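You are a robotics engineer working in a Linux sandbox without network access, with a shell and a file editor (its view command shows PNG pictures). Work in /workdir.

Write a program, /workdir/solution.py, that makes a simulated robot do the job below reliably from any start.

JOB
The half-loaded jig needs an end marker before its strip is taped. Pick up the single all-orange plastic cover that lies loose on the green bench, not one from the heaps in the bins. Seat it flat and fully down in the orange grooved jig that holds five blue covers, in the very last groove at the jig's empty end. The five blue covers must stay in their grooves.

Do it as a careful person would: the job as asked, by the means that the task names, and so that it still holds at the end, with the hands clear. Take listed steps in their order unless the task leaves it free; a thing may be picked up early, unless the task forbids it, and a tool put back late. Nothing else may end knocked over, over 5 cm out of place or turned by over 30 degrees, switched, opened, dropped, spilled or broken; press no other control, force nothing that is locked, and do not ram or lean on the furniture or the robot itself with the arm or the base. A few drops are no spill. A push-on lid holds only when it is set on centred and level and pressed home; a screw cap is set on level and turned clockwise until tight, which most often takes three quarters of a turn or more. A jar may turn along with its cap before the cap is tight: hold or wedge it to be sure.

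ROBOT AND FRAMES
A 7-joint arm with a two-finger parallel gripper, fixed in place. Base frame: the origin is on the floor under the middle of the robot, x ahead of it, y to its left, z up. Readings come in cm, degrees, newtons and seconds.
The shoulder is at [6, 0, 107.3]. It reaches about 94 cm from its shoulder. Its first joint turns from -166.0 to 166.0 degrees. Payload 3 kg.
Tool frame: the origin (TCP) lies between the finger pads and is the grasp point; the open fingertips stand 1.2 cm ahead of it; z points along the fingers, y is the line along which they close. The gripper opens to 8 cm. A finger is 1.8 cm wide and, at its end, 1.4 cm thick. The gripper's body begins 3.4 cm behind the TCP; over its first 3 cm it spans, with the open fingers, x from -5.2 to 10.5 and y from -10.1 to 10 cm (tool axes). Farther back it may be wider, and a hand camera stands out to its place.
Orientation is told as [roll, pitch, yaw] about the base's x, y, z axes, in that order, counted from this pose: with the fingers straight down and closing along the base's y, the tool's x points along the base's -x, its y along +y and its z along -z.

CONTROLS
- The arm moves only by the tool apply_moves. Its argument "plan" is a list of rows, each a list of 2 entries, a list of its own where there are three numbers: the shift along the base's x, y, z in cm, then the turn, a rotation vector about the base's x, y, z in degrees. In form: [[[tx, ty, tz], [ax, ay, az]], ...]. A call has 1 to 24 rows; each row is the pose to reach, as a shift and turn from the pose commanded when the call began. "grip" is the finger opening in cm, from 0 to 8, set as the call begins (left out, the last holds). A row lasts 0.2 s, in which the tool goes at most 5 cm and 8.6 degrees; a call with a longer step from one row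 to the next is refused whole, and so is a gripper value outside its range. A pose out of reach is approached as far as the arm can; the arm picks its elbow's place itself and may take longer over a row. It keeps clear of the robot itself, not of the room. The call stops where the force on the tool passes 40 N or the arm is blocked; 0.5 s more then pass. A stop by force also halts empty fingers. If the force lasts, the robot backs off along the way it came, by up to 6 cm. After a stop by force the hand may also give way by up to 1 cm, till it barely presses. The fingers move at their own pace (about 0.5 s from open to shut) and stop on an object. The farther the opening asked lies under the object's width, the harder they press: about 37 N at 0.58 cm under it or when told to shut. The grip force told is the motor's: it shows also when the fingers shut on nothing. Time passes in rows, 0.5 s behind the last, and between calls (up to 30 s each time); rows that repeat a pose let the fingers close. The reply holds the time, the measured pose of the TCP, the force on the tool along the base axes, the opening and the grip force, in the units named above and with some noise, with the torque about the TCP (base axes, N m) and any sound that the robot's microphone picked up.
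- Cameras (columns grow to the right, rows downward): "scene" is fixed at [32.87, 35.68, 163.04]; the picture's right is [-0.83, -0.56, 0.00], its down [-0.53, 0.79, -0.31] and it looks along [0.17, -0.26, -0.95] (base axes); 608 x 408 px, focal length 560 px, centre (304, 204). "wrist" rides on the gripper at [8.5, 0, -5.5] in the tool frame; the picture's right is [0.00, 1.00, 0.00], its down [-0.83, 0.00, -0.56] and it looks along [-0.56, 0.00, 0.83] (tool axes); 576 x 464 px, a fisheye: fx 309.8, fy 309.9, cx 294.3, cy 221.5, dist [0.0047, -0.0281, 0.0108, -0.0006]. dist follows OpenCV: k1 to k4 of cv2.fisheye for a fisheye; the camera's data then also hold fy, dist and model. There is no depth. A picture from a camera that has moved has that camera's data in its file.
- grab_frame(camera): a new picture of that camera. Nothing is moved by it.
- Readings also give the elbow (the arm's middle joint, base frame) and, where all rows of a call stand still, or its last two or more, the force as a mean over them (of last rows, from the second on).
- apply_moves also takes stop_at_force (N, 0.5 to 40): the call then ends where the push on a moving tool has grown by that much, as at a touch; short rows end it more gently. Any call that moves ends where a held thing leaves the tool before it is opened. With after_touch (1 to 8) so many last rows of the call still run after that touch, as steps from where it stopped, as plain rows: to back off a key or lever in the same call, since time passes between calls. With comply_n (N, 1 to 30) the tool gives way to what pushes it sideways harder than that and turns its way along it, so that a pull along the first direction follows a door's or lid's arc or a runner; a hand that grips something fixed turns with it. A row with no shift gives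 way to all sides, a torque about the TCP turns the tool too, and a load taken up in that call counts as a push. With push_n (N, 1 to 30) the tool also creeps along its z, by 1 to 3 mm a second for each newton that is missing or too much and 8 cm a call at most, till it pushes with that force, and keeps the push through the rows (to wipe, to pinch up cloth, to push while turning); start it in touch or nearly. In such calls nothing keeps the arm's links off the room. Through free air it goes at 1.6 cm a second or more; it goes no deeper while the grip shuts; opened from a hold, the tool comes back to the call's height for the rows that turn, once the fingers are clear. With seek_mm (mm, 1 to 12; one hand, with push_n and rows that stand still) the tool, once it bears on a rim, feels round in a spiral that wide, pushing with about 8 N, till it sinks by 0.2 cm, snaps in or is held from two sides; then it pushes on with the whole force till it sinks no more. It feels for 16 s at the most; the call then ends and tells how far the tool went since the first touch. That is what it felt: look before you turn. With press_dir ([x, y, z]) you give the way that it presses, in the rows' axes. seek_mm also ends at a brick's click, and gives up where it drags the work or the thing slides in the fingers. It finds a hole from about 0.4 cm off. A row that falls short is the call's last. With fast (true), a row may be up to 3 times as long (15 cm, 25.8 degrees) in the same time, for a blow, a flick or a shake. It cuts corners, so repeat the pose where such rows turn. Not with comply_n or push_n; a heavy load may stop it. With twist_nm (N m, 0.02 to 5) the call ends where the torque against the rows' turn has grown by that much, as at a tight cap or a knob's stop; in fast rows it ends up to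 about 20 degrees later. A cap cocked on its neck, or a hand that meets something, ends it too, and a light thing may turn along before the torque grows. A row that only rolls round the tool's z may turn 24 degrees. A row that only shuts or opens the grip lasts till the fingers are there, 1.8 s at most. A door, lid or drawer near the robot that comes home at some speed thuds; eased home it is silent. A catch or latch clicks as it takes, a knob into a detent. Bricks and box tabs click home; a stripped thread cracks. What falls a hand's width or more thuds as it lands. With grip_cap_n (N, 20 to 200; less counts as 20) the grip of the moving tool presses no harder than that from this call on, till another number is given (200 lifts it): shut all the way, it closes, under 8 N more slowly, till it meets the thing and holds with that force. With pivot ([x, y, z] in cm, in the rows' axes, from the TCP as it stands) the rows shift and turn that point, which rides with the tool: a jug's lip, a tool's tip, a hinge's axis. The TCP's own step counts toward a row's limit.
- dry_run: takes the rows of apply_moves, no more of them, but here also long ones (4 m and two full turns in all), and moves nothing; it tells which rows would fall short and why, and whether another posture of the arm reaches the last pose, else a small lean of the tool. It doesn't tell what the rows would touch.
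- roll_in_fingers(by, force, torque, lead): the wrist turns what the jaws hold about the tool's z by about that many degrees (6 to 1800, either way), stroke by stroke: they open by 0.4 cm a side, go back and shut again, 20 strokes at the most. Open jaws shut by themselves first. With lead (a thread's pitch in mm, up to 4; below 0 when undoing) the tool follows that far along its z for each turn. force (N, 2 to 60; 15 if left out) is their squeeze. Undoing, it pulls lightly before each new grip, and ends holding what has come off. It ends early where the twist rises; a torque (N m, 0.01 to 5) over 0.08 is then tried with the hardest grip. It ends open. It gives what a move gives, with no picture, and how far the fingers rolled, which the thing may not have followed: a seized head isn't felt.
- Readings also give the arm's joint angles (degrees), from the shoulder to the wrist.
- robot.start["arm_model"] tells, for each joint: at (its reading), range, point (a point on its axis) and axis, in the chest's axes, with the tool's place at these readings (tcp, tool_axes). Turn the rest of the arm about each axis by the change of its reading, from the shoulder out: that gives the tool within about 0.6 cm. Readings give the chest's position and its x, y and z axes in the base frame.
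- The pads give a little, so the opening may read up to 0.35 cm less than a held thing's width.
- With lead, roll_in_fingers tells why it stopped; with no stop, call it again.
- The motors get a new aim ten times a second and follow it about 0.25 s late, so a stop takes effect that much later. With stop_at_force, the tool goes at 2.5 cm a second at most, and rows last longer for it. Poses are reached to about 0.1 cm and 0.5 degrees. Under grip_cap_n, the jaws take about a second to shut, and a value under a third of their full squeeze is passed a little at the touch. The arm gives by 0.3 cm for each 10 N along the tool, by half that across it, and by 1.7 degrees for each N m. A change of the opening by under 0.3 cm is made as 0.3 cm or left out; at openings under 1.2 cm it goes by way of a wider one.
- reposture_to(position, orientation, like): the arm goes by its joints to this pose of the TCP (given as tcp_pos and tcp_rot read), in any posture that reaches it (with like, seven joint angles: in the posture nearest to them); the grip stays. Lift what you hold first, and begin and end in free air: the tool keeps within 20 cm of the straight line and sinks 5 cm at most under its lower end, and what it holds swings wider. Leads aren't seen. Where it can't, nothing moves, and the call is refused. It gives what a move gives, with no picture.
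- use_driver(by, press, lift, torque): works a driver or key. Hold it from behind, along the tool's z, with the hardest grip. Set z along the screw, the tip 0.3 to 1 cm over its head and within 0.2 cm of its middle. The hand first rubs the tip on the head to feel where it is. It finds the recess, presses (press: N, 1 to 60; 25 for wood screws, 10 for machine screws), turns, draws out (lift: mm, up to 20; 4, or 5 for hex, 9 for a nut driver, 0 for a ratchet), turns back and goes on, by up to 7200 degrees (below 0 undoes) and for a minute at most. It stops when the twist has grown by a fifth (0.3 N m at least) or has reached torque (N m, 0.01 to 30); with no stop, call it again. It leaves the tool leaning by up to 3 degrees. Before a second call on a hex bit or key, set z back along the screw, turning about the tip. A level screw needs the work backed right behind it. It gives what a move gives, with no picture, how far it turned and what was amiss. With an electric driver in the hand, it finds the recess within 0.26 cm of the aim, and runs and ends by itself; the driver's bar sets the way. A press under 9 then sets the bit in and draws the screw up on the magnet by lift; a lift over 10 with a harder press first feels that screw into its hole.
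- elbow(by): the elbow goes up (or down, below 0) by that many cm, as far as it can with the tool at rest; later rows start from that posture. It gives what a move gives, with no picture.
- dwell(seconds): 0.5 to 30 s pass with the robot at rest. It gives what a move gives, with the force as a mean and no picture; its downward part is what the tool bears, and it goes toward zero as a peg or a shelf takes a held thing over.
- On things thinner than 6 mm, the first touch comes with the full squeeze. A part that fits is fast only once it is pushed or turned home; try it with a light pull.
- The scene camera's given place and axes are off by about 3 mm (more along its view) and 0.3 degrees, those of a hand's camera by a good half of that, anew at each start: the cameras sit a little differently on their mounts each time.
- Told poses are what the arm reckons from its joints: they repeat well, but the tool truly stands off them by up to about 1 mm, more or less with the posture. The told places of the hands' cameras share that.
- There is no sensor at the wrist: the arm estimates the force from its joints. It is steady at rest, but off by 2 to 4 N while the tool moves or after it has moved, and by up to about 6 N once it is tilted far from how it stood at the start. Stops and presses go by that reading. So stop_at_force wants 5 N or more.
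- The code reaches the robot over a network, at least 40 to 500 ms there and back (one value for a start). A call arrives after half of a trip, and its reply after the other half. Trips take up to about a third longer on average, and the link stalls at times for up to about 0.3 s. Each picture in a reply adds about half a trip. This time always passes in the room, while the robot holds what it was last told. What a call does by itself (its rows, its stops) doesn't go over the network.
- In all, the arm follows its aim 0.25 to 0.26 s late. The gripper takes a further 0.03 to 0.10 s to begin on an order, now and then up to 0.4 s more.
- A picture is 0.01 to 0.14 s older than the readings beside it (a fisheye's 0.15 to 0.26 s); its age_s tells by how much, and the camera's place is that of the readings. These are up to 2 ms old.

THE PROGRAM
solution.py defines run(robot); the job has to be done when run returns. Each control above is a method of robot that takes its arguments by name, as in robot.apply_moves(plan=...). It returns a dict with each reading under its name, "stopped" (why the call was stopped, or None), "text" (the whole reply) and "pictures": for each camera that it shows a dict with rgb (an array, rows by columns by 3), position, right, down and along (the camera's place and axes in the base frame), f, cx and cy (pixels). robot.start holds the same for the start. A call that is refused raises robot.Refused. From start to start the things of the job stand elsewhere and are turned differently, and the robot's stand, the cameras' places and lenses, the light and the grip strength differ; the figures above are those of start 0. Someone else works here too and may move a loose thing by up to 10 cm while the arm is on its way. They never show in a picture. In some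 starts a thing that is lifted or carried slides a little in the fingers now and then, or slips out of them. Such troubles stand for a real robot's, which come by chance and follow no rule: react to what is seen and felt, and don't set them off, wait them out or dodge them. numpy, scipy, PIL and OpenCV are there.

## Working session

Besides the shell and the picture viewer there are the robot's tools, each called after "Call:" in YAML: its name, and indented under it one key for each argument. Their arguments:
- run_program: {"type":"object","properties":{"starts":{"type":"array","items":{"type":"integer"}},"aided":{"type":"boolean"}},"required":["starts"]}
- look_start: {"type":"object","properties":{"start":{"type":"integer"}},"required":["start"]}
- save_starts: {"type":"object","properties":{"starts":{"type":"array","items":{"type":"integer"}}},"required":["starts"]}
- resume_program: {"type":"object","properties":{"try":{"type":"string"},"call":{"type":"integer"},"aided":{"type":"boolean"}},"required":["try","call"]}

Start 0 reads:
clock: 0.0
tcp_pos: [43.75, 9.46, 102.57]
tcp_rot: [0.0, 0.0, 0.0]
contact_force: [0.0, 0.0, 0.0]
moment: [0.0, 0.0, 0.0]
width: 8.0
gripper_force: 0.1
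joint angles: [12.8, -24.7, 1.3, 151.1, 0.7, 53.6, 13.5]
elbow: [0.39, -1.1, 139.48]
chest position: [-0.0, -0.01, 107.32]
chest axes: [[1.0, 0.0, 0.0], [0.0, 1.0, 0.0], [0.0, 0.0, 1.0]]
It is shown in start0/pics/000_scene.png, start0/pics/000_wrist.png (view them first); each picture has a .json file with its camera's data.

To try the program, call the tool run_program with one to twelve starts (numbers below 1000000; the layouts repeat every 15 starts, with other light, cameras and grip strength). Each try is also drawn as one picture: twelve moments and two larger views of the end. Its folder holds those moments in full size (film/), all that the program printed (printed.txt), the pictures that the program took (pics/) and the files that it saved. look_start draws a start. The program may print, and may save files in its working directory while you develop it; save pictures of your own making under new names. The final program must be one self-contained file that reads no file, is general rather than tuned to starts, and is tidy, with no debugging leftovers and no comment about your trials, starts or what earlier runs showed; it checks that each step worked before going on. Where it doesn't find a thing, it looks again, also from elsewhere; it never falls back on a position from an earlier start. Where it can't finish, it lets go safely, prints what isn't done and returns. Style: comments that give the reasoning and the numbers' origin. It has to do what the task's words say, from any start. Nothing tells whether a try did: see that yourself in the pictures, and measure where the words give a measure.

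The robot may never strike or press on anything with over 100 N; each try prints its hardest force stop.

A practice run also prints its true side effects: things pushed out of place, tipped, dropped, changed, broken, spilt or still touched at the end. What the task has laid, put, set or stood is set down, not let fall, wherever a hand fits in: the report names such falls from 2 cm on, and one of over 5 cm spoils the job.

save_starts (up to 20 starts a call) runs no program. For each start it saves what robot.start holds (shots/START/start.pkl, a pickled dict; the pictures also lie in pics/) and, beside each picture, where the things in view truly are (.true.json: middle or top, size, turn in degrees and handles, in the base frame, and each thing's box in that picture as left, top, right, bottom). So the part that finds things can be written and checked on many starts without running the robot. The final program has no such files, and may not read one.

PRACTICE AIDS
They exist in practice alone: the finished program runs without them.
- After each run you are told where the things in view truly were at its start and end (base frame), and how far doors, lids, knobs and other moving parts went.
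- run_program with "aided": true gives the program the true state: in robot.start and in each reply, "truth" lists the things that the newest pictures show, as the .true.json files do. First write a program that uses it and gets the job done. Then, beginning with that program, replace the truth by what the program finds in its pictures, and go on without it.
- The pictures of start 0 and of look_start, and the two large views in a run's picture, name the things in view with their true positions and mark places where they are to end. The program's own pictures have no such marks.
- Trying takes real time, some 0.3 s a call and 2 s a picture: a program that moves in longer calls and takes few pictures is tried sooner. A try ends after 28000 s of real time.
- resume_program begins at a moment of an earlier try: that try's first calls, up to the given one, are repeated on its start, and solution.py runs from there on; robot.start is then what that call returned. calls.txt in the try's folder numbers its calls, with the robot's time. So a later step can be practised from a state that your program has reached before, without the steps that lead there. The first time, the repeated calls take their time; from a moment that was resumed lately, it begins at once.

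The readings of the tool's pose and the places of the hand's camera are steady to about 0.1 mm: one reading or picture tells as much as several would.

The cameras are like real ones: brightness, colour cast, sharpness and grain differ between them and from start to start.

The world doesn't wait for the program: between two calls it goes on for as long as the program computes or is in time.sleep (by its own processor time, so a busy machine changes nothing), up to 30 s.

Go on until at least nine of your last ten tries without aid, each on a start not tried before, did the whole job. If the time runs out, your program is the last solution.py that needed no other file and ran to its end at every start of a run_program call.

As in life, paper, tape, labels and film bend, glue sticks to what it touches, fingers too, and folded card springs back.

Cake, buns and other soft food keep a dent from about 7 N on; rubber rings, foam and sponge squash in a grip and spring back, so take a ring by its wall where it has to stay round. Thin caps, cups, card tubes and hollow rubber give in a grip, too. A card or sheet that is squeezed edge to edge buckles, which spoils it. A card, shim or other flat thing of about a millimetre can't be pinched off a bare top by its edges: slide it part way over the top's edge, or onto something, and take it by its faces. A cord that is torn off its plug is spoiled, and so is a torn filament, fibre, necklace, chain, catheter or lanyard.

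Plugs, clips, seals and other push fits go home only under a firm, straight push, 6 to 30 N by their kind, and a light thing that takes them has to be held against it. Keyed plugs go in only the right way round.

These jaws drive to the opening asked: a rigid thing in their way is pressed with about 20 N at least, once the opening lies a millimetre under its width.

```bash
cd /workdir; ls -laR . | head -50; cat start0/pics/*.json
```

```text
.:
total 16
drwxr-xr-x  4 agent agent 4096 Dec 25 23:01 .
drwxr-xr-x 22 root  root  4096 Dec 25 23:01 ..
drwxr-xr-x  2 agent agent 4096 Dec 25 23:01 pics
drwxr-xr-x  3 agent agent 4096 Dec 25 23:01 start0

./pics:
total 8
drwxr-xr-x 2 agent agent 4096 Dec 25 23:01 .
drwxr-xr-x 4 agent agent 4096 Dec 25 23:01 ..

./start0:
total 12
drwxr-xr-x 3 agent agent 4096 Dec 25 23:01 .
drwxr-xr-x 4 agent agent 4096 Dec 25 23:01 ..
drwxr-xr-x 2 agent agent 4096 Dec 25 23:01 pics

./start0/pics:
total 744
drwxr-xr-x 2 agent agent   4096 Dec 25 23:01 .
drwxr-xr-x 3 agent agent   4096 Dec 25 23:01 ..
-rw-r--r-- 1 agent agent    195 Jan  1  1970 000_scene.json
-rw-r--r-- 1 agent agent 390714 Jan  1  1970 000_scene.png
-rw-r--r-- 1 agent agent    269 Jan  1  1970 000_wrist.json
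-rw-r--r-- 1 agent agent 348701 Jan  1  1970 000_wrist.png
{"position": [32.87, 35.68, 163.04], "right": [-0.831, -0.5563, 0.0], "down": [-0.5294, 0.7907, -0.3073], "along": [0.171, -0.2553, -0.9516], "f": 560.5, "cx": 304.0, "cy": 204.0, "age_s": 0.049}{"position": [35.2, 9.51, 108.17], "right": [0.001, 1.0, -0.0003], "down": [0.8274, -0.0007, 0.5616], "along": [0.5616, -0.0008, -0.8274], "f": 309.8, "cx": 294.3, "cy": 221.5, "fy": 309.9, "dist": [0.0047, -0.0281, 0.0108, -0.0006], "model": "fisheye", "age_s": 0.214}
```

View /workdir/start0/pics/000_scene.png

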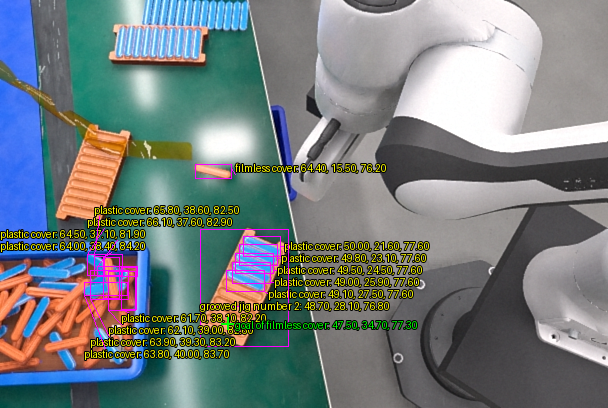

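View /workdir/start0/pics/000_wrist.png

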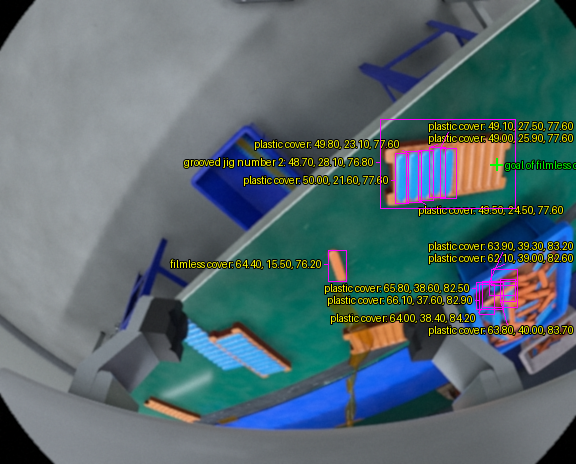

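Call:
save_starts:
  starts: [0,1,2,3,4,5,6,7,8,9,10,11,12,13,14,15,16,17,18,19]

```text
shots/0: start.pkl, pics/000_scene.true.json, pics/000_wrist.true.json
shots/1: start.pkl, pics/000_scene.true.json, pics/000_wrist.true.json
shots/2: start.pkl, pics/000_scene.true.json, pics/000_wrist.true.json
shots/3: start.pkl, pics/000_scene.true.json, pics/000_wrist.true.json
shots/4: start.pkl, pics/000_scene.true.json, pics/000_wrist.true.json
shots/5: start.pkl, pics/000_scene.true.json, pics/000_wrist.true.json
shots/6: start.pkl, pics/000_scene.true.json, pics/000_wrist.true.json
shots/7: start.pkl, pics/000_scene.true.json, pics/000_wrist.true.json
shots/8: start.pkl, pics/000_scene.true.json, pics/000_wrist.true.json
shots/9: start.pkl, pics/000_scene.true.json, pics/000_wrist.true.json
shots/10: start.pkl, pics/000_scene.true.json, pics/000_wrist.true.json
shots/11: start.pkl, pics/000_scene.true.json, pics/000_wrist.true.json
shots/12: start.pkl, pics/000_scene.true.json, pics/000_wrist.true.json
shots/13: start.pkl, pics/000_scene.true.json, pics/000_wrist.true.json
shots/14: start.pkl, pics/000_scene.true.json, pics/000_wrist.true.json
shots/15: start.pkl, pics/000_scene.true.json, pics/000_wrist.true.json
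shots/16: start.pkl, pics/000_scene.true.json, pics/000_wrist.true.json
shots/17: start.pkl, pics/000_scene.true.json, pics/000_wrist.true.json
shots/18: start.pkl, pics/000_scene.true.json, pics/000_wrist.true.json
shots/19: start.pkl, pics/000_scene.true.json, pics/000_wrist.true.json
```

```bash
cd /workdir; ls shots/0 shots/0/pics; cat shots/0/pics/000_scene.true.json; echo; cat shots/0/pics/000_wrist.true.json; python3 -c "
import pickle
s=pickle.load(open('shots/0/start.pkl','rb'))
for k,v in s.items():
    if k!='pictures': print(k,v)
for k,v in s['pictures'].items():
    print(k,{a:(b if a!='rgb' else b.shape) for a,b in v.items()})
"; nproc; python3 -V; pip list 2>/dev/null
```

```text
shots/0:
pics
start.pkl

shots/0/pics:
000_scene.json
000_scene.png
000_scene.true.json
000_wrist.json
000_wrist.png
000_wrist.true.json
{"time_s": 0.0, "things": [{"name": "filmless cover", "centre": [64.4, 15.5, 76.2], "size": [6.2, 1.3, 0.5], "yaw": 19.0, "tilt": 0, "foot_top_z": [76.0, 76.5], "box": [195, 164, 231, 178]}, {"name": "tenth groove of jig 2", "top": [47.5, 34.7, 77.3], "size": [6.9, 1.5], "yaw": 10.0}, {"name": "plastic cover", "centre": [50.0, 21.6, 77.6], "size": [6.2, 1.3, 0.5], "yaw": 10.0, "tilt": 0, "foot_top_z": [77.3, 77.8], "box": [243, 236, 280, 256]}, {"name": "plastic cover", "centre": [49.8, 23.1, 77.6], "size": [6.2, 1.3, 0.5], "yaw": 10.0, "tilt": 0, "foot_top_z": [77.3, 77.8], "box": [239, 244, 277, 265]}, {"name": "plastic cover", "centre": [49.5, 24.5, 77.6], "size": [6.2, 1.3, 0.5], "yaw": 10.0, "tilt": 0, "foot_top_z": [77.3, 77.8], "box": [235, 253, 273, 273]}, {"name": "plastic cover", "centre": [49.0, 25.9, 77.6], "size": [6.2, 1.3, 0.5], "yaw": 10.0, "tilt": 0, "foot_top_z": [77.3, 77.8], "box": [232, 262, 270, 283]}, {"name": "plastic cover",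 "centre": [49.1, 27.5, 77.6], "size": [6.2, 1.3, 0.5], "yaw": 10.0, "tilt": 0, "foot_top_z": [77.3, 77.8], "box": [226, 270, 264, 291]}, {"name": "grooved jig number 2", "centre": [48.7, 28.1, 76.8], "size": [7.2, 16.8, 1.6], "yaw": 10.0, "tilt": 0, "foot_top_z": [76.0, 77.6], "box": [200, 229, 288, 346]}, {"name": "plastic cover", "centre": [61.7, 38.1, 82.2], "size": [6.2, 1.3, 0.5], "yaw": 142.0, "tilt": 175, "foot_top_z": [81.7, 82.8], "box": [121, 267, 136, 309]}, {"name": "plastic cover", "centre": [64.0, 38.4, 84.2], "size": [6.2, 1.3, 0.5], "yaw": -37.0, "tilt": 172, "foot_top_z": [83.6, 84.9], "box": [103, 257, 119, 298]}, {"name": "plastic cover", "centre": [62.1, 39.0, 82.6], "size": [6.2, 1.3, 0.5], "yaw": 92.0, "tilt": 168, "foot_top_z": [81.7, 83.5], "box": [108, 271, 135, 310]}, {"name": "plastic cover", "centre": [64.5, 37.1, 81.9], "size": [6.2, 1.3, 0.5], "yaw": -141.0, "tilt": 180, "foot_top_z": [81.7, 82.2], "box": [97, 266, 137, 276]}, {"name": "plastic cover", "centre": [63.9, 39.3, 83.2], "size": [6.2, 1.3, 0.5], "yaw": -111.0, "tilt": 6, "foot_top_z": [82.7, 83.8], "box": [90, 270, 128, 299]}, {"name": "plastic cover", "centre": [66.1, 37.6, 82.9], "size": [6.2, 1.3, 0.5], "yaw": -173.0, "tilt": 6, "foot_top_z": [82.6, 83.3], "box": [87, 254, 122, 275]}, {"name": "plastic cover", "centre": [63.8, 40.0, 83.7], "size": [6.2, 1.3, 0.5], "yaw": -140.0, "tilt": 6, "foot_top_z": [83.1, 84.3], "box": [84, 282, 127, 295]}, {"name": "plastic cover", "centre": [65.8, 38.6, 82.5], "size": [6.2, 1.3, 0.5], "yaw": 156.0, "tilt": 5, "foot_top_z": [81.9, 83.0], "box": [94, 256, 104, 275]}]}
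{"time_s": 0.0, "things": [{"name": "filmless cover", "centre": [64.4, 15.5, 76.2], "size": [6.2, 1.3, 0.5], "yaw": 19.0, "tilt": 0, "foot_top_z": [76.0, 76.5], "box": [328, 250, 346, 281]}, {"name": "tenth groove of jig 2", "top": [47.5, 34.7, 77.3], "size": [6.9, 1.5], "yaw": 10.0}, {"name": "plastic cover", "centre": [50.0, 21.6, 77.6], "size": [6.2, 1.3, 0.5], "yaw": 10.0, "tilt": 0, "foot_top_z": [77.3, 77.8], "box": [395, 153, 408, 203]}, {"name": "plastic cover", "centre": [49.8, 23.1, 77.6], "size": [6.2, 1.3, 0.5], "yaw": 10.0, "tilt": 0, "foot_top_z": [77.3, 77.8], "box": [406, 151, 421, 202]}, {"name": "plastic cover", "centre": [49.5, 24.5, 77.6], "size": [6.2, 1.3, 0.5], "yaw": 10.0, "tilt": 0, "foot_top_z": [77.3, 77.8], "box": [418, 150, 433, 200]}, {"name": "plastic cover", "centre": [49.0, 25.9, 77.6], "size": [6.2, 1.3, 0.5], "yaw": 10.0, "tilt": 0, "foot_top_z": [77.3, 77.8], "box": [429, 147, 445, 197]}, {"name": "plastic cover", "centre": [49.1, 27.5, 77.6], "size": [6.2, 1.3, 0.5], "yaw": 10.0, "tilt": 0, "foot_top_z": [77.3, 77.8], "box": [440, 148, 456, 198]}, {"name": "grooved jig number 2", "centre": [48.7, 28.1, 76.8], "size": [7.2, 16.8, 1.6], "yaw": 10.0, "tilt": 0, "foot_top_z": [76.0, 77.6], "box": [380, 119, 515, 208]}, {"name": "plastic cover", "centre": [61.7, 38.1, 82.2], "size": [6.2, 1.3, 0.5], "yaw": 142.0, "tilt": 175, "foot_top_z": [81.7, 82.8]}, {"name": "plastic cover", "centre": [64.0, 38.4, 84.2], "size": [6.2, 1.3, 0.5], "yaw": -37.0, "tilt": 172, "foot_top_z": [83.6, 84.9], "box": [482, 281, 517, 307]}, {"name": "plastic cover", "centre": [62.1, 39.0, 82.6], "size": [6.2, 1.3, 0.5], "yaw": 92.0, "tilt": 168, "foot_top_z": [81.7, 83.5], "box": [491, 269, 517, 285]}, {"name": "plastic cover", "centre": [64.5, 37.1, 81.9], "size":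 [6.2, 1.3, 0.5], "yaw": -141.0, "tilt": 180, "foot_top_z": [81.7, 82.2]}, {"name": "plastic cover", "centre": [63.9, 39.3, 83.2], "size": [6.2, 1.3, 0.5], "yaw": -111.0, "tilt": 6, "foot_top_z": [82.7, 83.8], "box": [489, 281, 515, 295]}, {"name": "plastic cover", "centre": [66.1, 37.6, 82.9], "size": [6.2, 1.3, 0.5], "yaw": -173.0, "tilt": 6, "foot_top_z": [82.6, 83.3], "box": [479, 284, 494, 314]}, {"name": "plastic cover", "centre": [63.8, 40.0, 83.7], "size": [6.2, 1.3, 0.5], "yaw": -140.0, "tilt": 6, "foot_top_z": [83.1, 84.3], "box": [500, 279, 515, 301]}, {"name": "plastic cover", "centre": [65.8, 38.6, 82.5], "size": [6.2, 1.3, 0.5], "yaw": 156.0, "tilt": 5, "foot_top_z": [81.9, 83.0], "box": [476, 282, 503, 309]}]}stopped None
text clock: 0.0
tcp_pos: [43.75, 9.46, 102.57]
tcp_rot: [0.0, 0.0, 0.0]
contact_force: [0.0, 0.0, 0.0]
moment: [0.0, 0.0, 0.0]
width: 8.0
gripper_force: 0.1
joint angles: [12.8, -24.7, 1.3, 151.1, 0.7, 53.6, 13.5]
elbow: [0.39, -1.1, 139.48]
chest position: [-0.0, -0.01, 107.32]
chest axes: [[1.0, 0.0, 0.0], [0.0, 1.0, 0.0], [0.0, 0.0, 1.0]]
clock 0.0
tcp_pos [43.75, 9.46, 102.57]
tcp_rot [0.0, 0.0, 0.0]
contact_force [0.0, 0.0, 0.0]
moment [0.0, 0.0, 0.0]
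width 8.0
gripper_force 0.1
joint angles [12.8, -24.7, 1.3, 151.1, 0.7, 53.6, 13.5]
elbow [0.39, -1.1, 139.48]
chest position [-0.0, -0.01, 107.32]
chest axes [[1.0, 0.0, 0.0], [0.0, 1.0, 0.0], [0.0, 0.0, 1.0]]
arm_model {'at': [12.76, -24.66, 1.3, 151.08, 0.68, 53.57, 13.5], 'range': [[-164.0, 164.0], [-99.0, 99.0], [-164.0, 164.0], [6.0, 174.0], [-164.0, 164.0], [-33.0, 179.0], [-209.0, 119.0]], 'point': [[6.0, 0.0, 0.0], [6.0, 0.0, 0.0], [-6.86, -2.91, 28.72], [0.41, -1.07, 32.16], [35.19, 7.4, 15.99], [35.19, 7.4, 15.99], [43.74, 9.46, 5.29]], 'axis': [[0.0, 0.0, 1.0], [-0.2209, 0.9753, 0.0], [-0.4069, -0.0922, 0.9088], [-0.241, 0.9705, -0.0095], [0.7822, 0.1884, -0.5939], [-0.2341, 0.9722, 0.0001], [0.0, 0.0001, -1.0]], 'slides': [False, False, False, False, False, False, False], 'tcp': [43.74, 9.47, -4.71], 'tool_axes': [[-1.0, -0.0007, 0.0], [-0.0007, 1.0, 0.0001], [0.0, 0.0001, -1.0]]}
scene {'position': array([ 32.87,  35.68, 163.04]), 'right': array([-0.831 , -0.5563,  0.    ]), 'down': array([-0.5294,  0.7907, -0.3073]), 'along': array([ 0.171 , -0.2553, -0.9516]), 'f': 560.5, 'cx': 304.0, 'cy': 204.0, 'age_s': 0.049, 'rgb': (408, 608, 3)}
wrist {'position': array([ 35.2 ,   9.51, 108.17]), 'right': array([ 1.e-03,  1.e+00, -3.e-04]), 'down': array([ 8.274e-01, -7.000e-04,  5.616e-01]), 'along': array([ 5.616e-01, -8.000e-04, -8.274e-01]), 'f': 309.8, 'cx': 294.3, 'cy': 221.5, 'fy': 309.9, 'dist': array([ 0.0047, -0.0281,  0.0108, -0.0006]), 'model': 'fisheye', 'age_s': 0.214, 'rgb': (464, 576, 3)}
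2
Python 3.13.15
```

```bash
cd /workdir; mkdir -p dev; cat > dev/mont.py <<'E'
import pickle,json,numpy as np,cv2
from PIL import Image
for cam in ['scene','wrist']:
    ims=[pickle.load(open(f'shots/{i}/start.pkl','rb'))['pictures'][cam]['rgb'] for i in range(16)]
    for k in range(0,16,8):
      rows=[np.hstack(ims[j:j+2+0]) for j in range(k,k+8,2)]
      Image.fromarray(np.vstack(rows)).save(f'dev/m_{cam}_{k}.png')
for i in range(20):
    s=pickle.load(open(f'shots/{i}/start.pkl','rb'))
    T={}
    for cam in ['scene','wrist']:
        for t in json.load(open(f'shots/{i}/pics/000_{cam}.true.json'))['things']:
            if t['name']!='plastic cover': T[t['name']]=t
    print(i,s['tcp_pos'],s['tcp_rot'],s['chest position'],s['pictures']['scene']['position'],s['pictures']['scene']['f'],s['pictures']['wrist']['f'])
    for n,t in T.items(): print('    ',n,t.get('centre',t.get('top')),t['size'],t['yaw'],t.get('tilt'),t.get('foot_top_z'))
E
python3 dev/mont.py; python3 -c "
import cv2,scipy,numpy;print(cv2.__version__,scipy.__version__,numpy.__version__)
import matplotlib"
```

```text
0 [43.75, 9.46, 102.57] [0.0, 0.0, 0.0] [-0.0, -0.01, 107.32] [ 32.87  35.68 163.04] 560.5 309.8
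     filmless cover [64.4, 15.5, 76.2] [6.2, 1.3, 0.5] 19.0 0 [76.0, 76.5]
     tenth groove of jig 2 [47.5, 34.7, 77.3] [6.9, 1.5] 10.0 None None
     grooved jig number 2 [48.7, 28.1, 76.8] [7.2, 16.8, 1.6] 10.0 0 [76.0, 77.6]
1 [18.59, 51.18, 98.87] [0.0, 0.0, 0.0] [0.0, -0.0, 107.32] [ 30.66  78.44 161.64] 560.5 309.8
     filmless cover [41.1, 65.8, 76.2] [6.2, 1.3, 0.5] 140.0 0 [76.0, 76.5]
     tenth groove of jig 2 [19.1, 68.1, 77.3] [6.9, 1.5] 55.0 None None
     grooved jig number 2 [24.6, 64.3, 76.8] [7.2, 16.8, 1.6] 55.0 0 [76.0, 77.6]
2 [0.36, 43.62, 107.11] [0.0, 0.0, 0.0] [-0.0, 0.01, 107.33] [ 28.19  58.88 166.22] 528.4 309.8
     filmless cover [39.7, 57.2, 76.2] [6.2, 1.3, 0.5] -79.0 0 [76.0, 76.5]
     tenth groove of jig 2 [14.1, 58.1, 77.3] [6.9, 1.5] 55.0 None None
     batch ticket pad [-16.0, 68.0, 76.4] [12.7, 7.6, 0.8] 4.0 0 [76.0, 76.8]
     grooved jig number 2 [19.6, 54.3, 76.8] [7.2, 16.8, 1.6] 55.0 0 [76.0, 77.6]
3 [12.7, 42.05, 108.47] [0.0, 0.0, 0.0] [-0.0, 0.02, 107.32] [ 23.5   58.42 162.56] 556.2 309.8
     filmless cover [28.3, 61.0, 76.2] [6.2, 1.3, 0.5] -160.0 0 [76.0, 76.5]
     tenth groove of jig 2 [9.1, 63.1, 77.3] [6.9, 1.5] 55.0 None None
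     grooved jig number 2 [14.6, 59.3, 76.8] [7.2, 16.8, 1.6] 55.0 0 [76.0, 77.6]
4 [38.65, 20.77, 105.58] [0.0, 0.0, 0.0] [0.01, 0.01, 107.31] [ 30.39  27.93 159.99] 547.4 309.8
     filmless cover [67.2, 19.5, 76.2] [6.2, 1.3, 0.5] 143.0 0 [76.0, 76.5]
     tenth groove of jig 2 [54.6, 34.7, 77.3] [6.9, 1.5] 11.0 None None
     grooved jig number 2 [55.8, 28.2, 76.8] [7.2, 16.8, 1.6] 11.0 0 [76.0, 77.6]
5 [-7.51, 40.35, 99.67] [0.0, 0.0, 0.0] [0.01, -0.02, 107.32] [ 23.56  43.76 169.34] 560.5 309.8
     filmless cover [40.0, 65.6, 76.2] [6.2, 1.3, 0.5] 5.0 0 [76.0, 76.5]
     tenth groove of jig 2 [19.1, 68.1, 77.3] [6.9, 1.5] 55.0 None None
     batch ticket pad [-11.0, 78.0, 76.4] [12.7, 7.6, 0.8] 4.0 0 [76.0, 76.8]
6 [41.87, 18.06, 109.14] [0.0, 0.0, 0.0] [0.01, -0.0, 107.31] [ 10.52  44.12 172.75] 560.5 309.8
     filmless cover [41.0, 63.2, 76.2] [6.2, 1.3, 0.5] 170.0 0 [76.0, 76.5]
     tenth groove of jig 2 [14.1, 68.1, 77.3] [6.9, 1.5] 55.0 None None
7 [35.43, 36.95, 105.03] [0.1, -0.1, 0.0] [0.01, 0.0, 107.31] [ 17.77  43.31 162.96] 560.5 309.8
     filmless cover [28.4, 60.5, 76.2] [6.2, 1.3, 0.5] 106.0 0 [76.0, 76.5]
     tenth groove of jig 2 [9.1, 63.1, 77.3] [6.9, 1.5] 55.0 None None
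     grooved jig number 2 [14.6, 59.3, 76.8] [7.2, 16.8, 1.6] 55.0 0 [76.0, 77.6]
8 [39.14, 40.03, 104.81] [0.0, 0.0, 0.0] [0.01, -0.01, 107.32] [ 11.55  44.71 161.7 ] 531.7 309.8
     filmless cover [33.2, 61.2, 76.2] [6.2, 1.3, 0.5] -148.0 0 [76.0, 76.5]
     tenth groove of jig 2 [14.1, 63.1, 77.3] [6.9, 1.5] 55.0 None None
     grooved jig number 2 [19.6, 59.3, 76.8] [7.2, 16.8, 1.6] 55.0 0 [76.0, 77.6]
9 [6.42, 52.43, 104.29] [0.0, 0.0, 0.1] [0.0, -0.0, 107.29] [ 32.41  49.15 163.86] 560.5 309.8
     filmless cover [33.2, 57.5, 76.2] [6.2, 1.3, 0.5] 100.0 0 [76.0, 76.5]
     tenth groove of jig 2 [9.1, 58.1, 77.3] [6.9, 1.5] 55.0 None None
     grooved jig number 2 [14.6, 54.3, 76.8] [7.2, 16.8, 1.6] 55.0 0 [76.0, 77.6]
10 [34.05, 44.43, 105.14] [0.0, 0.0, 0.0] [-0.01, 0.01, 107.3] [ 33.64  57.86 163.63] 514.5 309.8
     filmless cover [36.8, 62.3, 76.2] [6.2, 1.3, 0.5] -179.0 0 [76.0, 76.5]
     tenth groove of jig 2 [14.1, 63.1, 77.3] [6.9, 1.5] 55.0 None None
     grooved jig number 2 [19.6, 59.3, 76.8] [7.2, 16.8, 1.6] 55.0 0 [76.0, 77.6]
11 [-3.25, 43.71, 102.46] [0.0, 0.0, -0.1] [-0.01, -0.01, 107.29] [ 34.77  65.64 161.12] 518.0 309.8
     filmless cover [31.4, 58.5, 76.2] [6.2, 1.3, 0.5] 159.0 0 [76.0, 76.5]
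     tenth groove of jig 2 [9.1, 63.1, 77.3] [6.9, 1.5] 55.0 None None
     grooved jig number 2 [14.6, 59.3, 76.8] [7.2, 16.8, 1.6] 55.0 0 [76.0, 77.6]
     batch ticket pad [-21.0, 73.0, 76.4] [12.7, 7.6, 0.8] 4.0 0 [76.0, 76.8]
12 [18.47, 34.35, 108.6] [0.0, 0.1, -0.1] [0.0, -0.01, 107.31] [ 40.47  55.51 161.02] 551.3 309.8
     filmless cover [34.4, 58.8, 76.2] [6.2, 1.3, 0.5] -61.0 0 [76.0, 76.5]
     tenth groove of jig 2 [14.1, 63.1, 77.3] [6.9, 1.5] 55.0 None None
     grooved jig number 2 [19.6, 59.3, 76.8] [7.2, 16.8, 1.6] 55.0 0 [76.0, 77.6]
13 [9.27, 49.1, 102.22] [0.0, 0.0, 0.0] [-0.0, 0.01, 107.29] [  5.29  71.21 160.07] 560.5 309.8
     filmless cover [28.9, 63.0, 76.2] [6.2, 1.3, 0.5] 105.0 0 [76.0, 76.5]
     tenth groove of jig 2 [9.1, 68.1, 77.3] [6.9, 1.5] 55.0 None None
     grooved jig number 2 [14.6, 64.3, 76.8] [7.2, 16.8, 1.6] 55.0 0 [76.0, 77.6]
14 [22.0, 47.98, 101.57] [0.0, 0.0, 0.0] [-0.01, -0.01, 107.3] [ 21.7   46.85 163.48] 560.5 309.8
     filmless cover [38.5, 58.0, 76.2] [6.2, 1.3, 0.5] 33.0 0 [76.0, 76.5]
     tenth groove of jig 2 [19.1, 63.1, 77.3] [6.9, 1.5] 55.0 None None
     grooved jig number 2 [24.6, 59.3, 76.8] [7.2, 16.8, 1.6] 55.0 0 [76.0, 77.6]
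15 [19.28, 43.08, 100.14] [0.0, 0.0, 0.1] [0.0, 0.01, 107.3] [ 48.02  52.47 167.33] 560.5 309.8
     filmless cover [64.4, 15.5, 76.2] [6.2, 1.3, 0.5] 19.0 0 [76.0, 76.5]
     tenth groove of jig 2 [47.5, 34.7, 77.3] [6.9, 1.5] 11.0 None None
     batch ticket pad [33.2, 62.9, 76.4] [12.7, 7.6, 0.8] -41.0 0 [76.0, 76.8]
     grooved jig number 2 [48.7, 28.2, 76.8] [7.2, 16.8, 1.6] 11.0 0 [76.0, 77.6]
     rubber stamp [48.8, 67.2, 79.9] [6.2, 3.2, 7.8] -45.0 0 [76.0, 83.8]
16 [22.97, 47.21, 109.11] [0.0, 0.0, 0.0] [0.01, 0.01, 107.29] [ 34.19  82.46 159.94] 560.5 309.8
     filmless cover [41.1, 65.8, 76.2] [6.2, 1.3, 0.5] 140.0 0 [76.0, 76.5]
     tenth groove of jig 2 [19.1, 68.1, 77.3] [6.9, 1.5] 55.0 None None
     grooved jig number 2 [24.6, 64.3, 76.8] [7.2, 16.8, 1.6] 55.0 0 [76.0, 77.6]
17 [34.8, 43.82, 107.15] [0.0, 0.0, 0.0] [0.01, -0.01, 107.31] [ 20.42  65.15 164.28] 560.5 309.8
     filmless cover [39.7, 57.2, 76.2] [6.2, 1.3, 0.5] -79.0 0 [76.0, 76.5]
     tenth groove of jig 2 [14.1, 58.1, 77.3] [6.9, 1.5] 55.0 None None
     grooved jig number 2 [19.6, 54.3, 76.8] [7.2, 16.8, 1.6] 55.0 0 [76.0, 77.6]
18 [37.53, 41.57, 100.66] [0.0, 0.0, 0.0] [-0.01, 0.01, 107.31] [  3.9   63.81 160.32] 560.5 309.8
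     filmless cover [28.3, 61.0, 76.2] [6.2, 1.3, 0.5] -160.0 0 [76.0, 76.5]
     tenth groove of jig 2 [9.1, 63.1, 77.3] [6.9, 1.5] 55.0 None None
     grooved jig number 2 [14.6, 59.3, 76.8] [7.2, 16.8, 1.6] 55.0 0 [76.0, 77.6]
19 [49.18, 1.23, 101.52] [0.0, 0.0, 0.0] [0.01, -0.0, 107.31] [ 42.2   22.59 163.49] 542.0 309.8
     filmless cover [67.2, 19.5, 76.2] [6.2, 1.3, 0.5] 143.0 0 [76.0, 76.5]
     tenth groove of jig 2 [54.6, 34.7, 77.3] [6.9, 1.5] 11.0 None None
     grooved jig number 2 [55.8, 28.2, 76.8] [7.2, 16.8, 1.6] 11.0 0 [76.0, 77.6]
4.12.0 1.16.1 2.3.5Traceback (most recent call last):
  File "<string>", line 3, in <module>
    import matplotlib
ModuleNotFoundError: No module named 'matplotlib'
```

View /workdir/dev/m_scene_0.png

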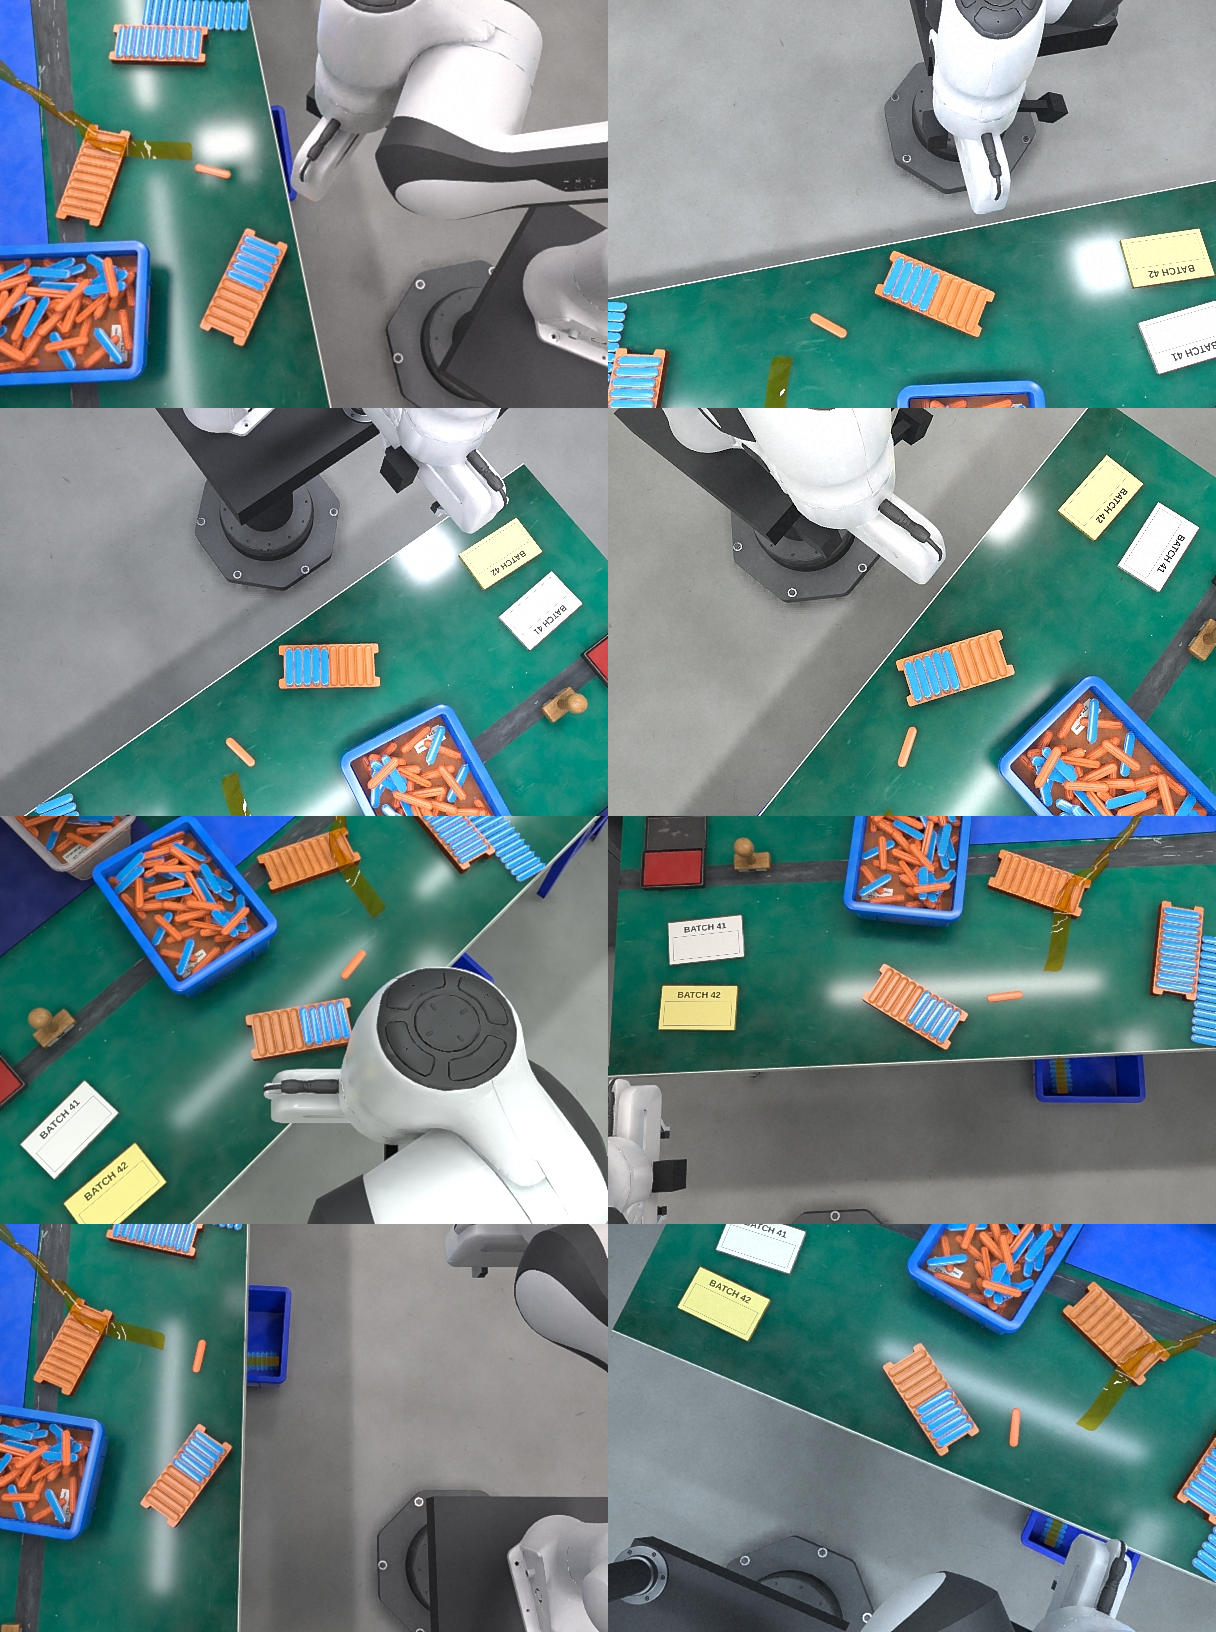

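View /workdir/dev/m_wrist_0.png

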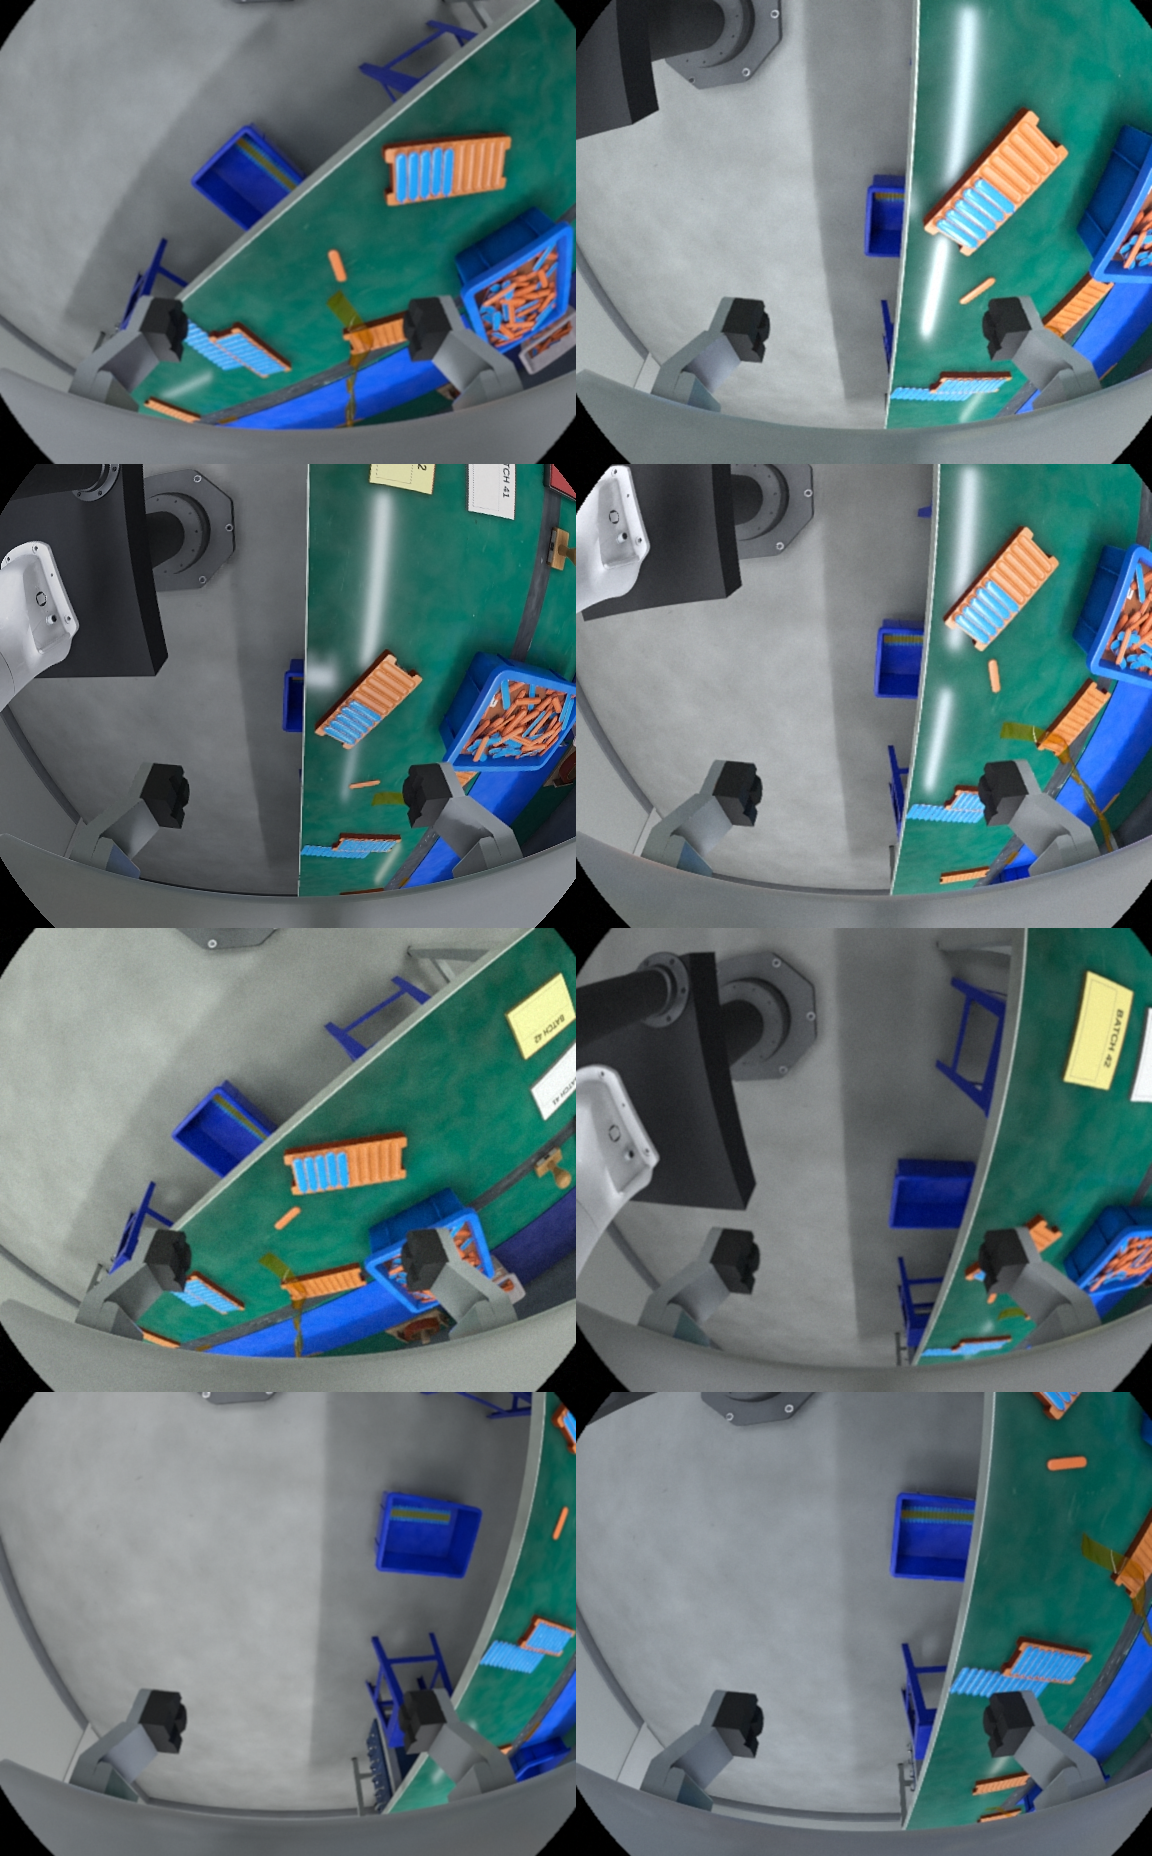

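View /workdir/dev/m_scene_8.png

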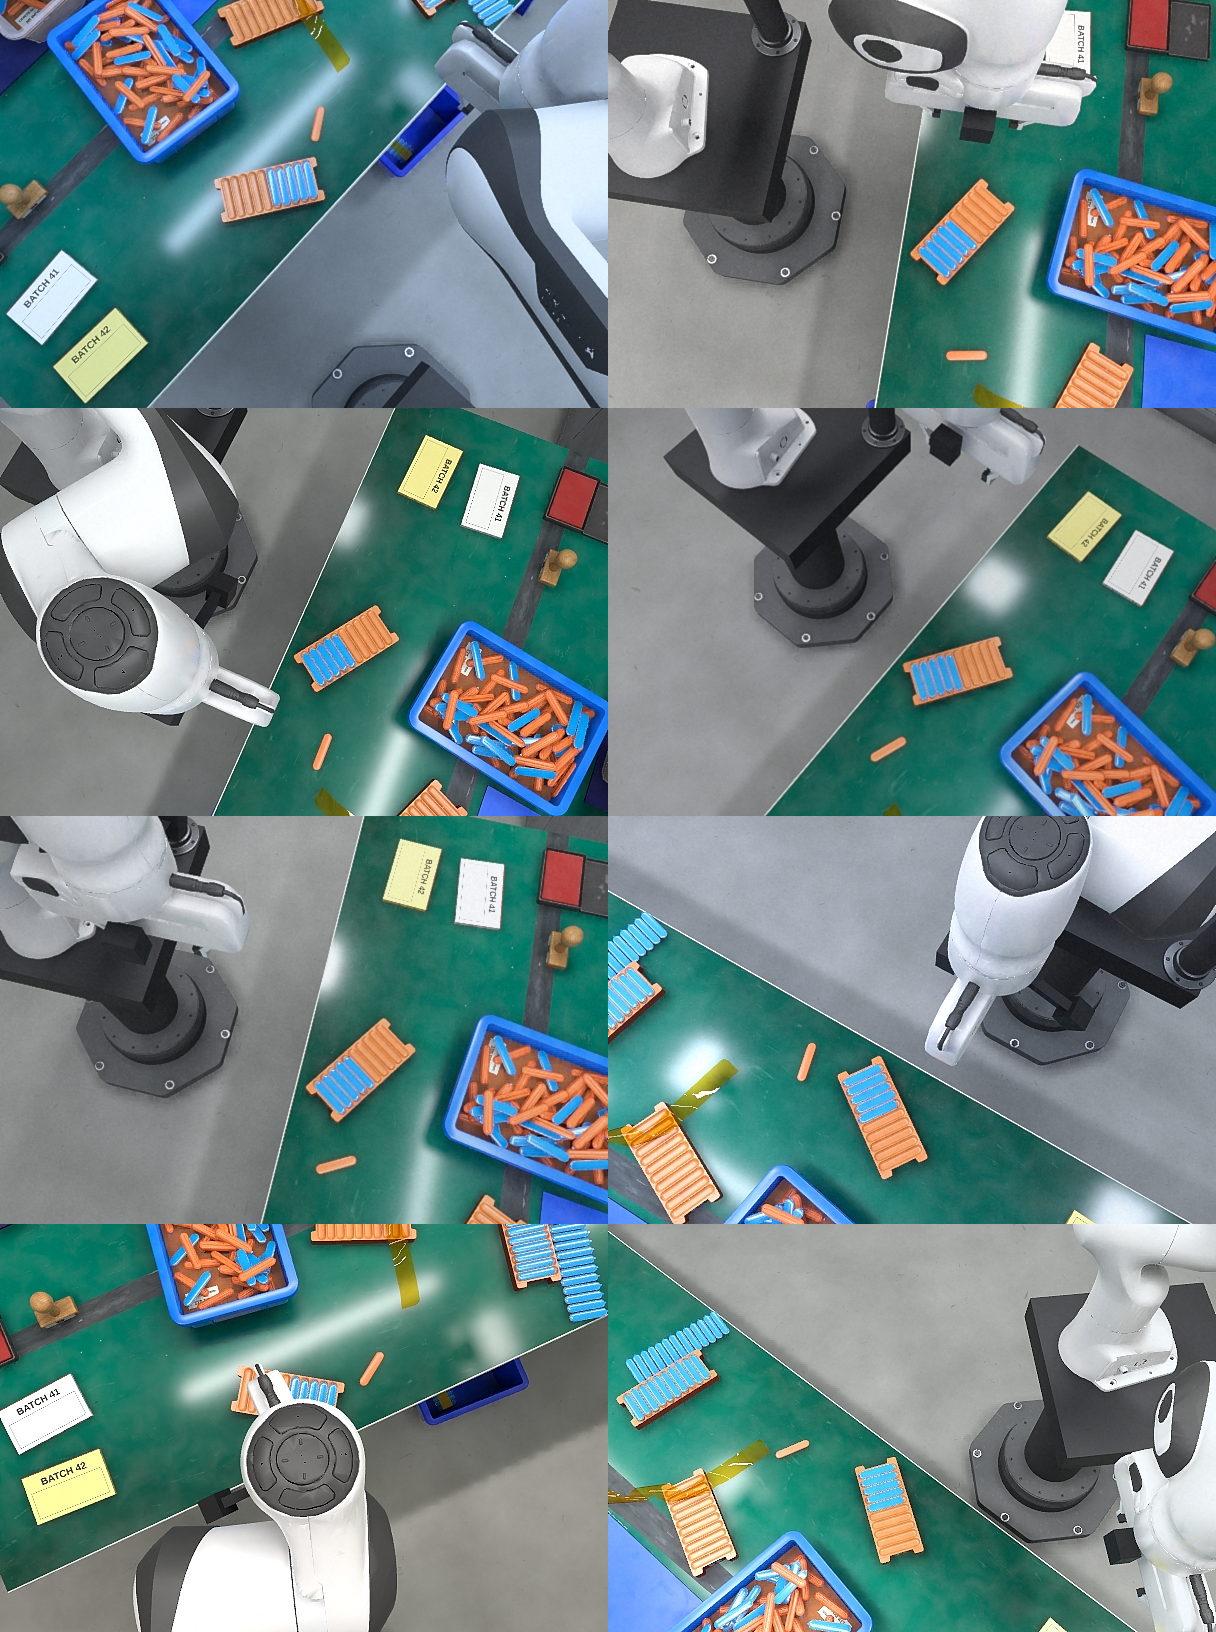

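```bash
cd /workdir; cat > dev/geo.py <<'E'
import pickle,json,numpy as np,cv2,glob,os
from PIL import Image
def project(c,P):
    d=np.asarray(P,float)-np.array(c['position'])
    x=d@np.array(c['right']);y=d@np.array(c['down']);z=d@np.array(c['along'])
    if c.get('model')=='fisheye':
        r=np.hypot(x,y)+1e-12;t=np.arctan2(r,z);k=c['dist']
        td=t*(1+k[0]*t**2+k[1]*t**4+k[2]*t**6+k[3]*t**8)
        return np.stack([c['cx']+c['f']*td*x/r,c['cy']+c['fy']*td*y/r],-1)
    return np.stack([c['cx']+c['f']*x/z,c['cy']+c['f']*y/z],-1)
def rect(c,ctr,yaw,z,w,h,s):
    u=(np.arange(int(w*s))+.5)/s-w/2;v=h/2-(np.arange(int(h*s))+.5)/s
    U,V=np.meshgrid(u,v);a=np.radians(yaw)
    P=np.stack([ctr[0]+U*np.cos(a)-V*np.sin(a),ctr[1]+U*np.sin(a)+V*np.cos(a),U*0+z],-1)
    m=project(c,P).astype(np.float32)
    return cv2.remap(c['rgb'],m[...,0],m[...,1],cv2.INTER_CUBIC)
def start(i): return pickle.load(open(f'/workdir/shots/{i}/start.pkl','rb'))
def truth(i):
    T={}
    for cam in ['scene','wrist']:
        for t in json.load(open(f'/workdir/shots/{i}/pics/000_{cam}.true.json'))['things']:
            if t['name']!='plastic cover': T[t['name']]=t
    return T
def load(png):
    c=json.load(open(png[:-4]+'.json'));c['rgb']=np.array(Image.open(png).convert('RGB'))
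    for k in ['position','right','down','along']: c[k]=np.array(c[k])
    return c
def grid(ims,n,path):
    ims=list(ims)
    while len(ims)%n: ims.append(ims[0]*0)
    Image.fromarray(np.vstack([np.hstack(ims[j:j+n]) for j in range(0,len(ims),n)])).save(path)
E
cat > dev/r1.py <<'E'
from geo import *
ims=[]
for i in [0,15,4,19,3,5]:
    T=truth(i);g=T['tenth groove of jig 2']
    ims.append(rect(start(i)['pictures']['scene'],g['top'],g['yaw']-55,76.0,80,50,8))
grid(ims,2,'/workdir/dev/o.png')
E
cd dev; python3 r1.py
```

```text
(no output)
```

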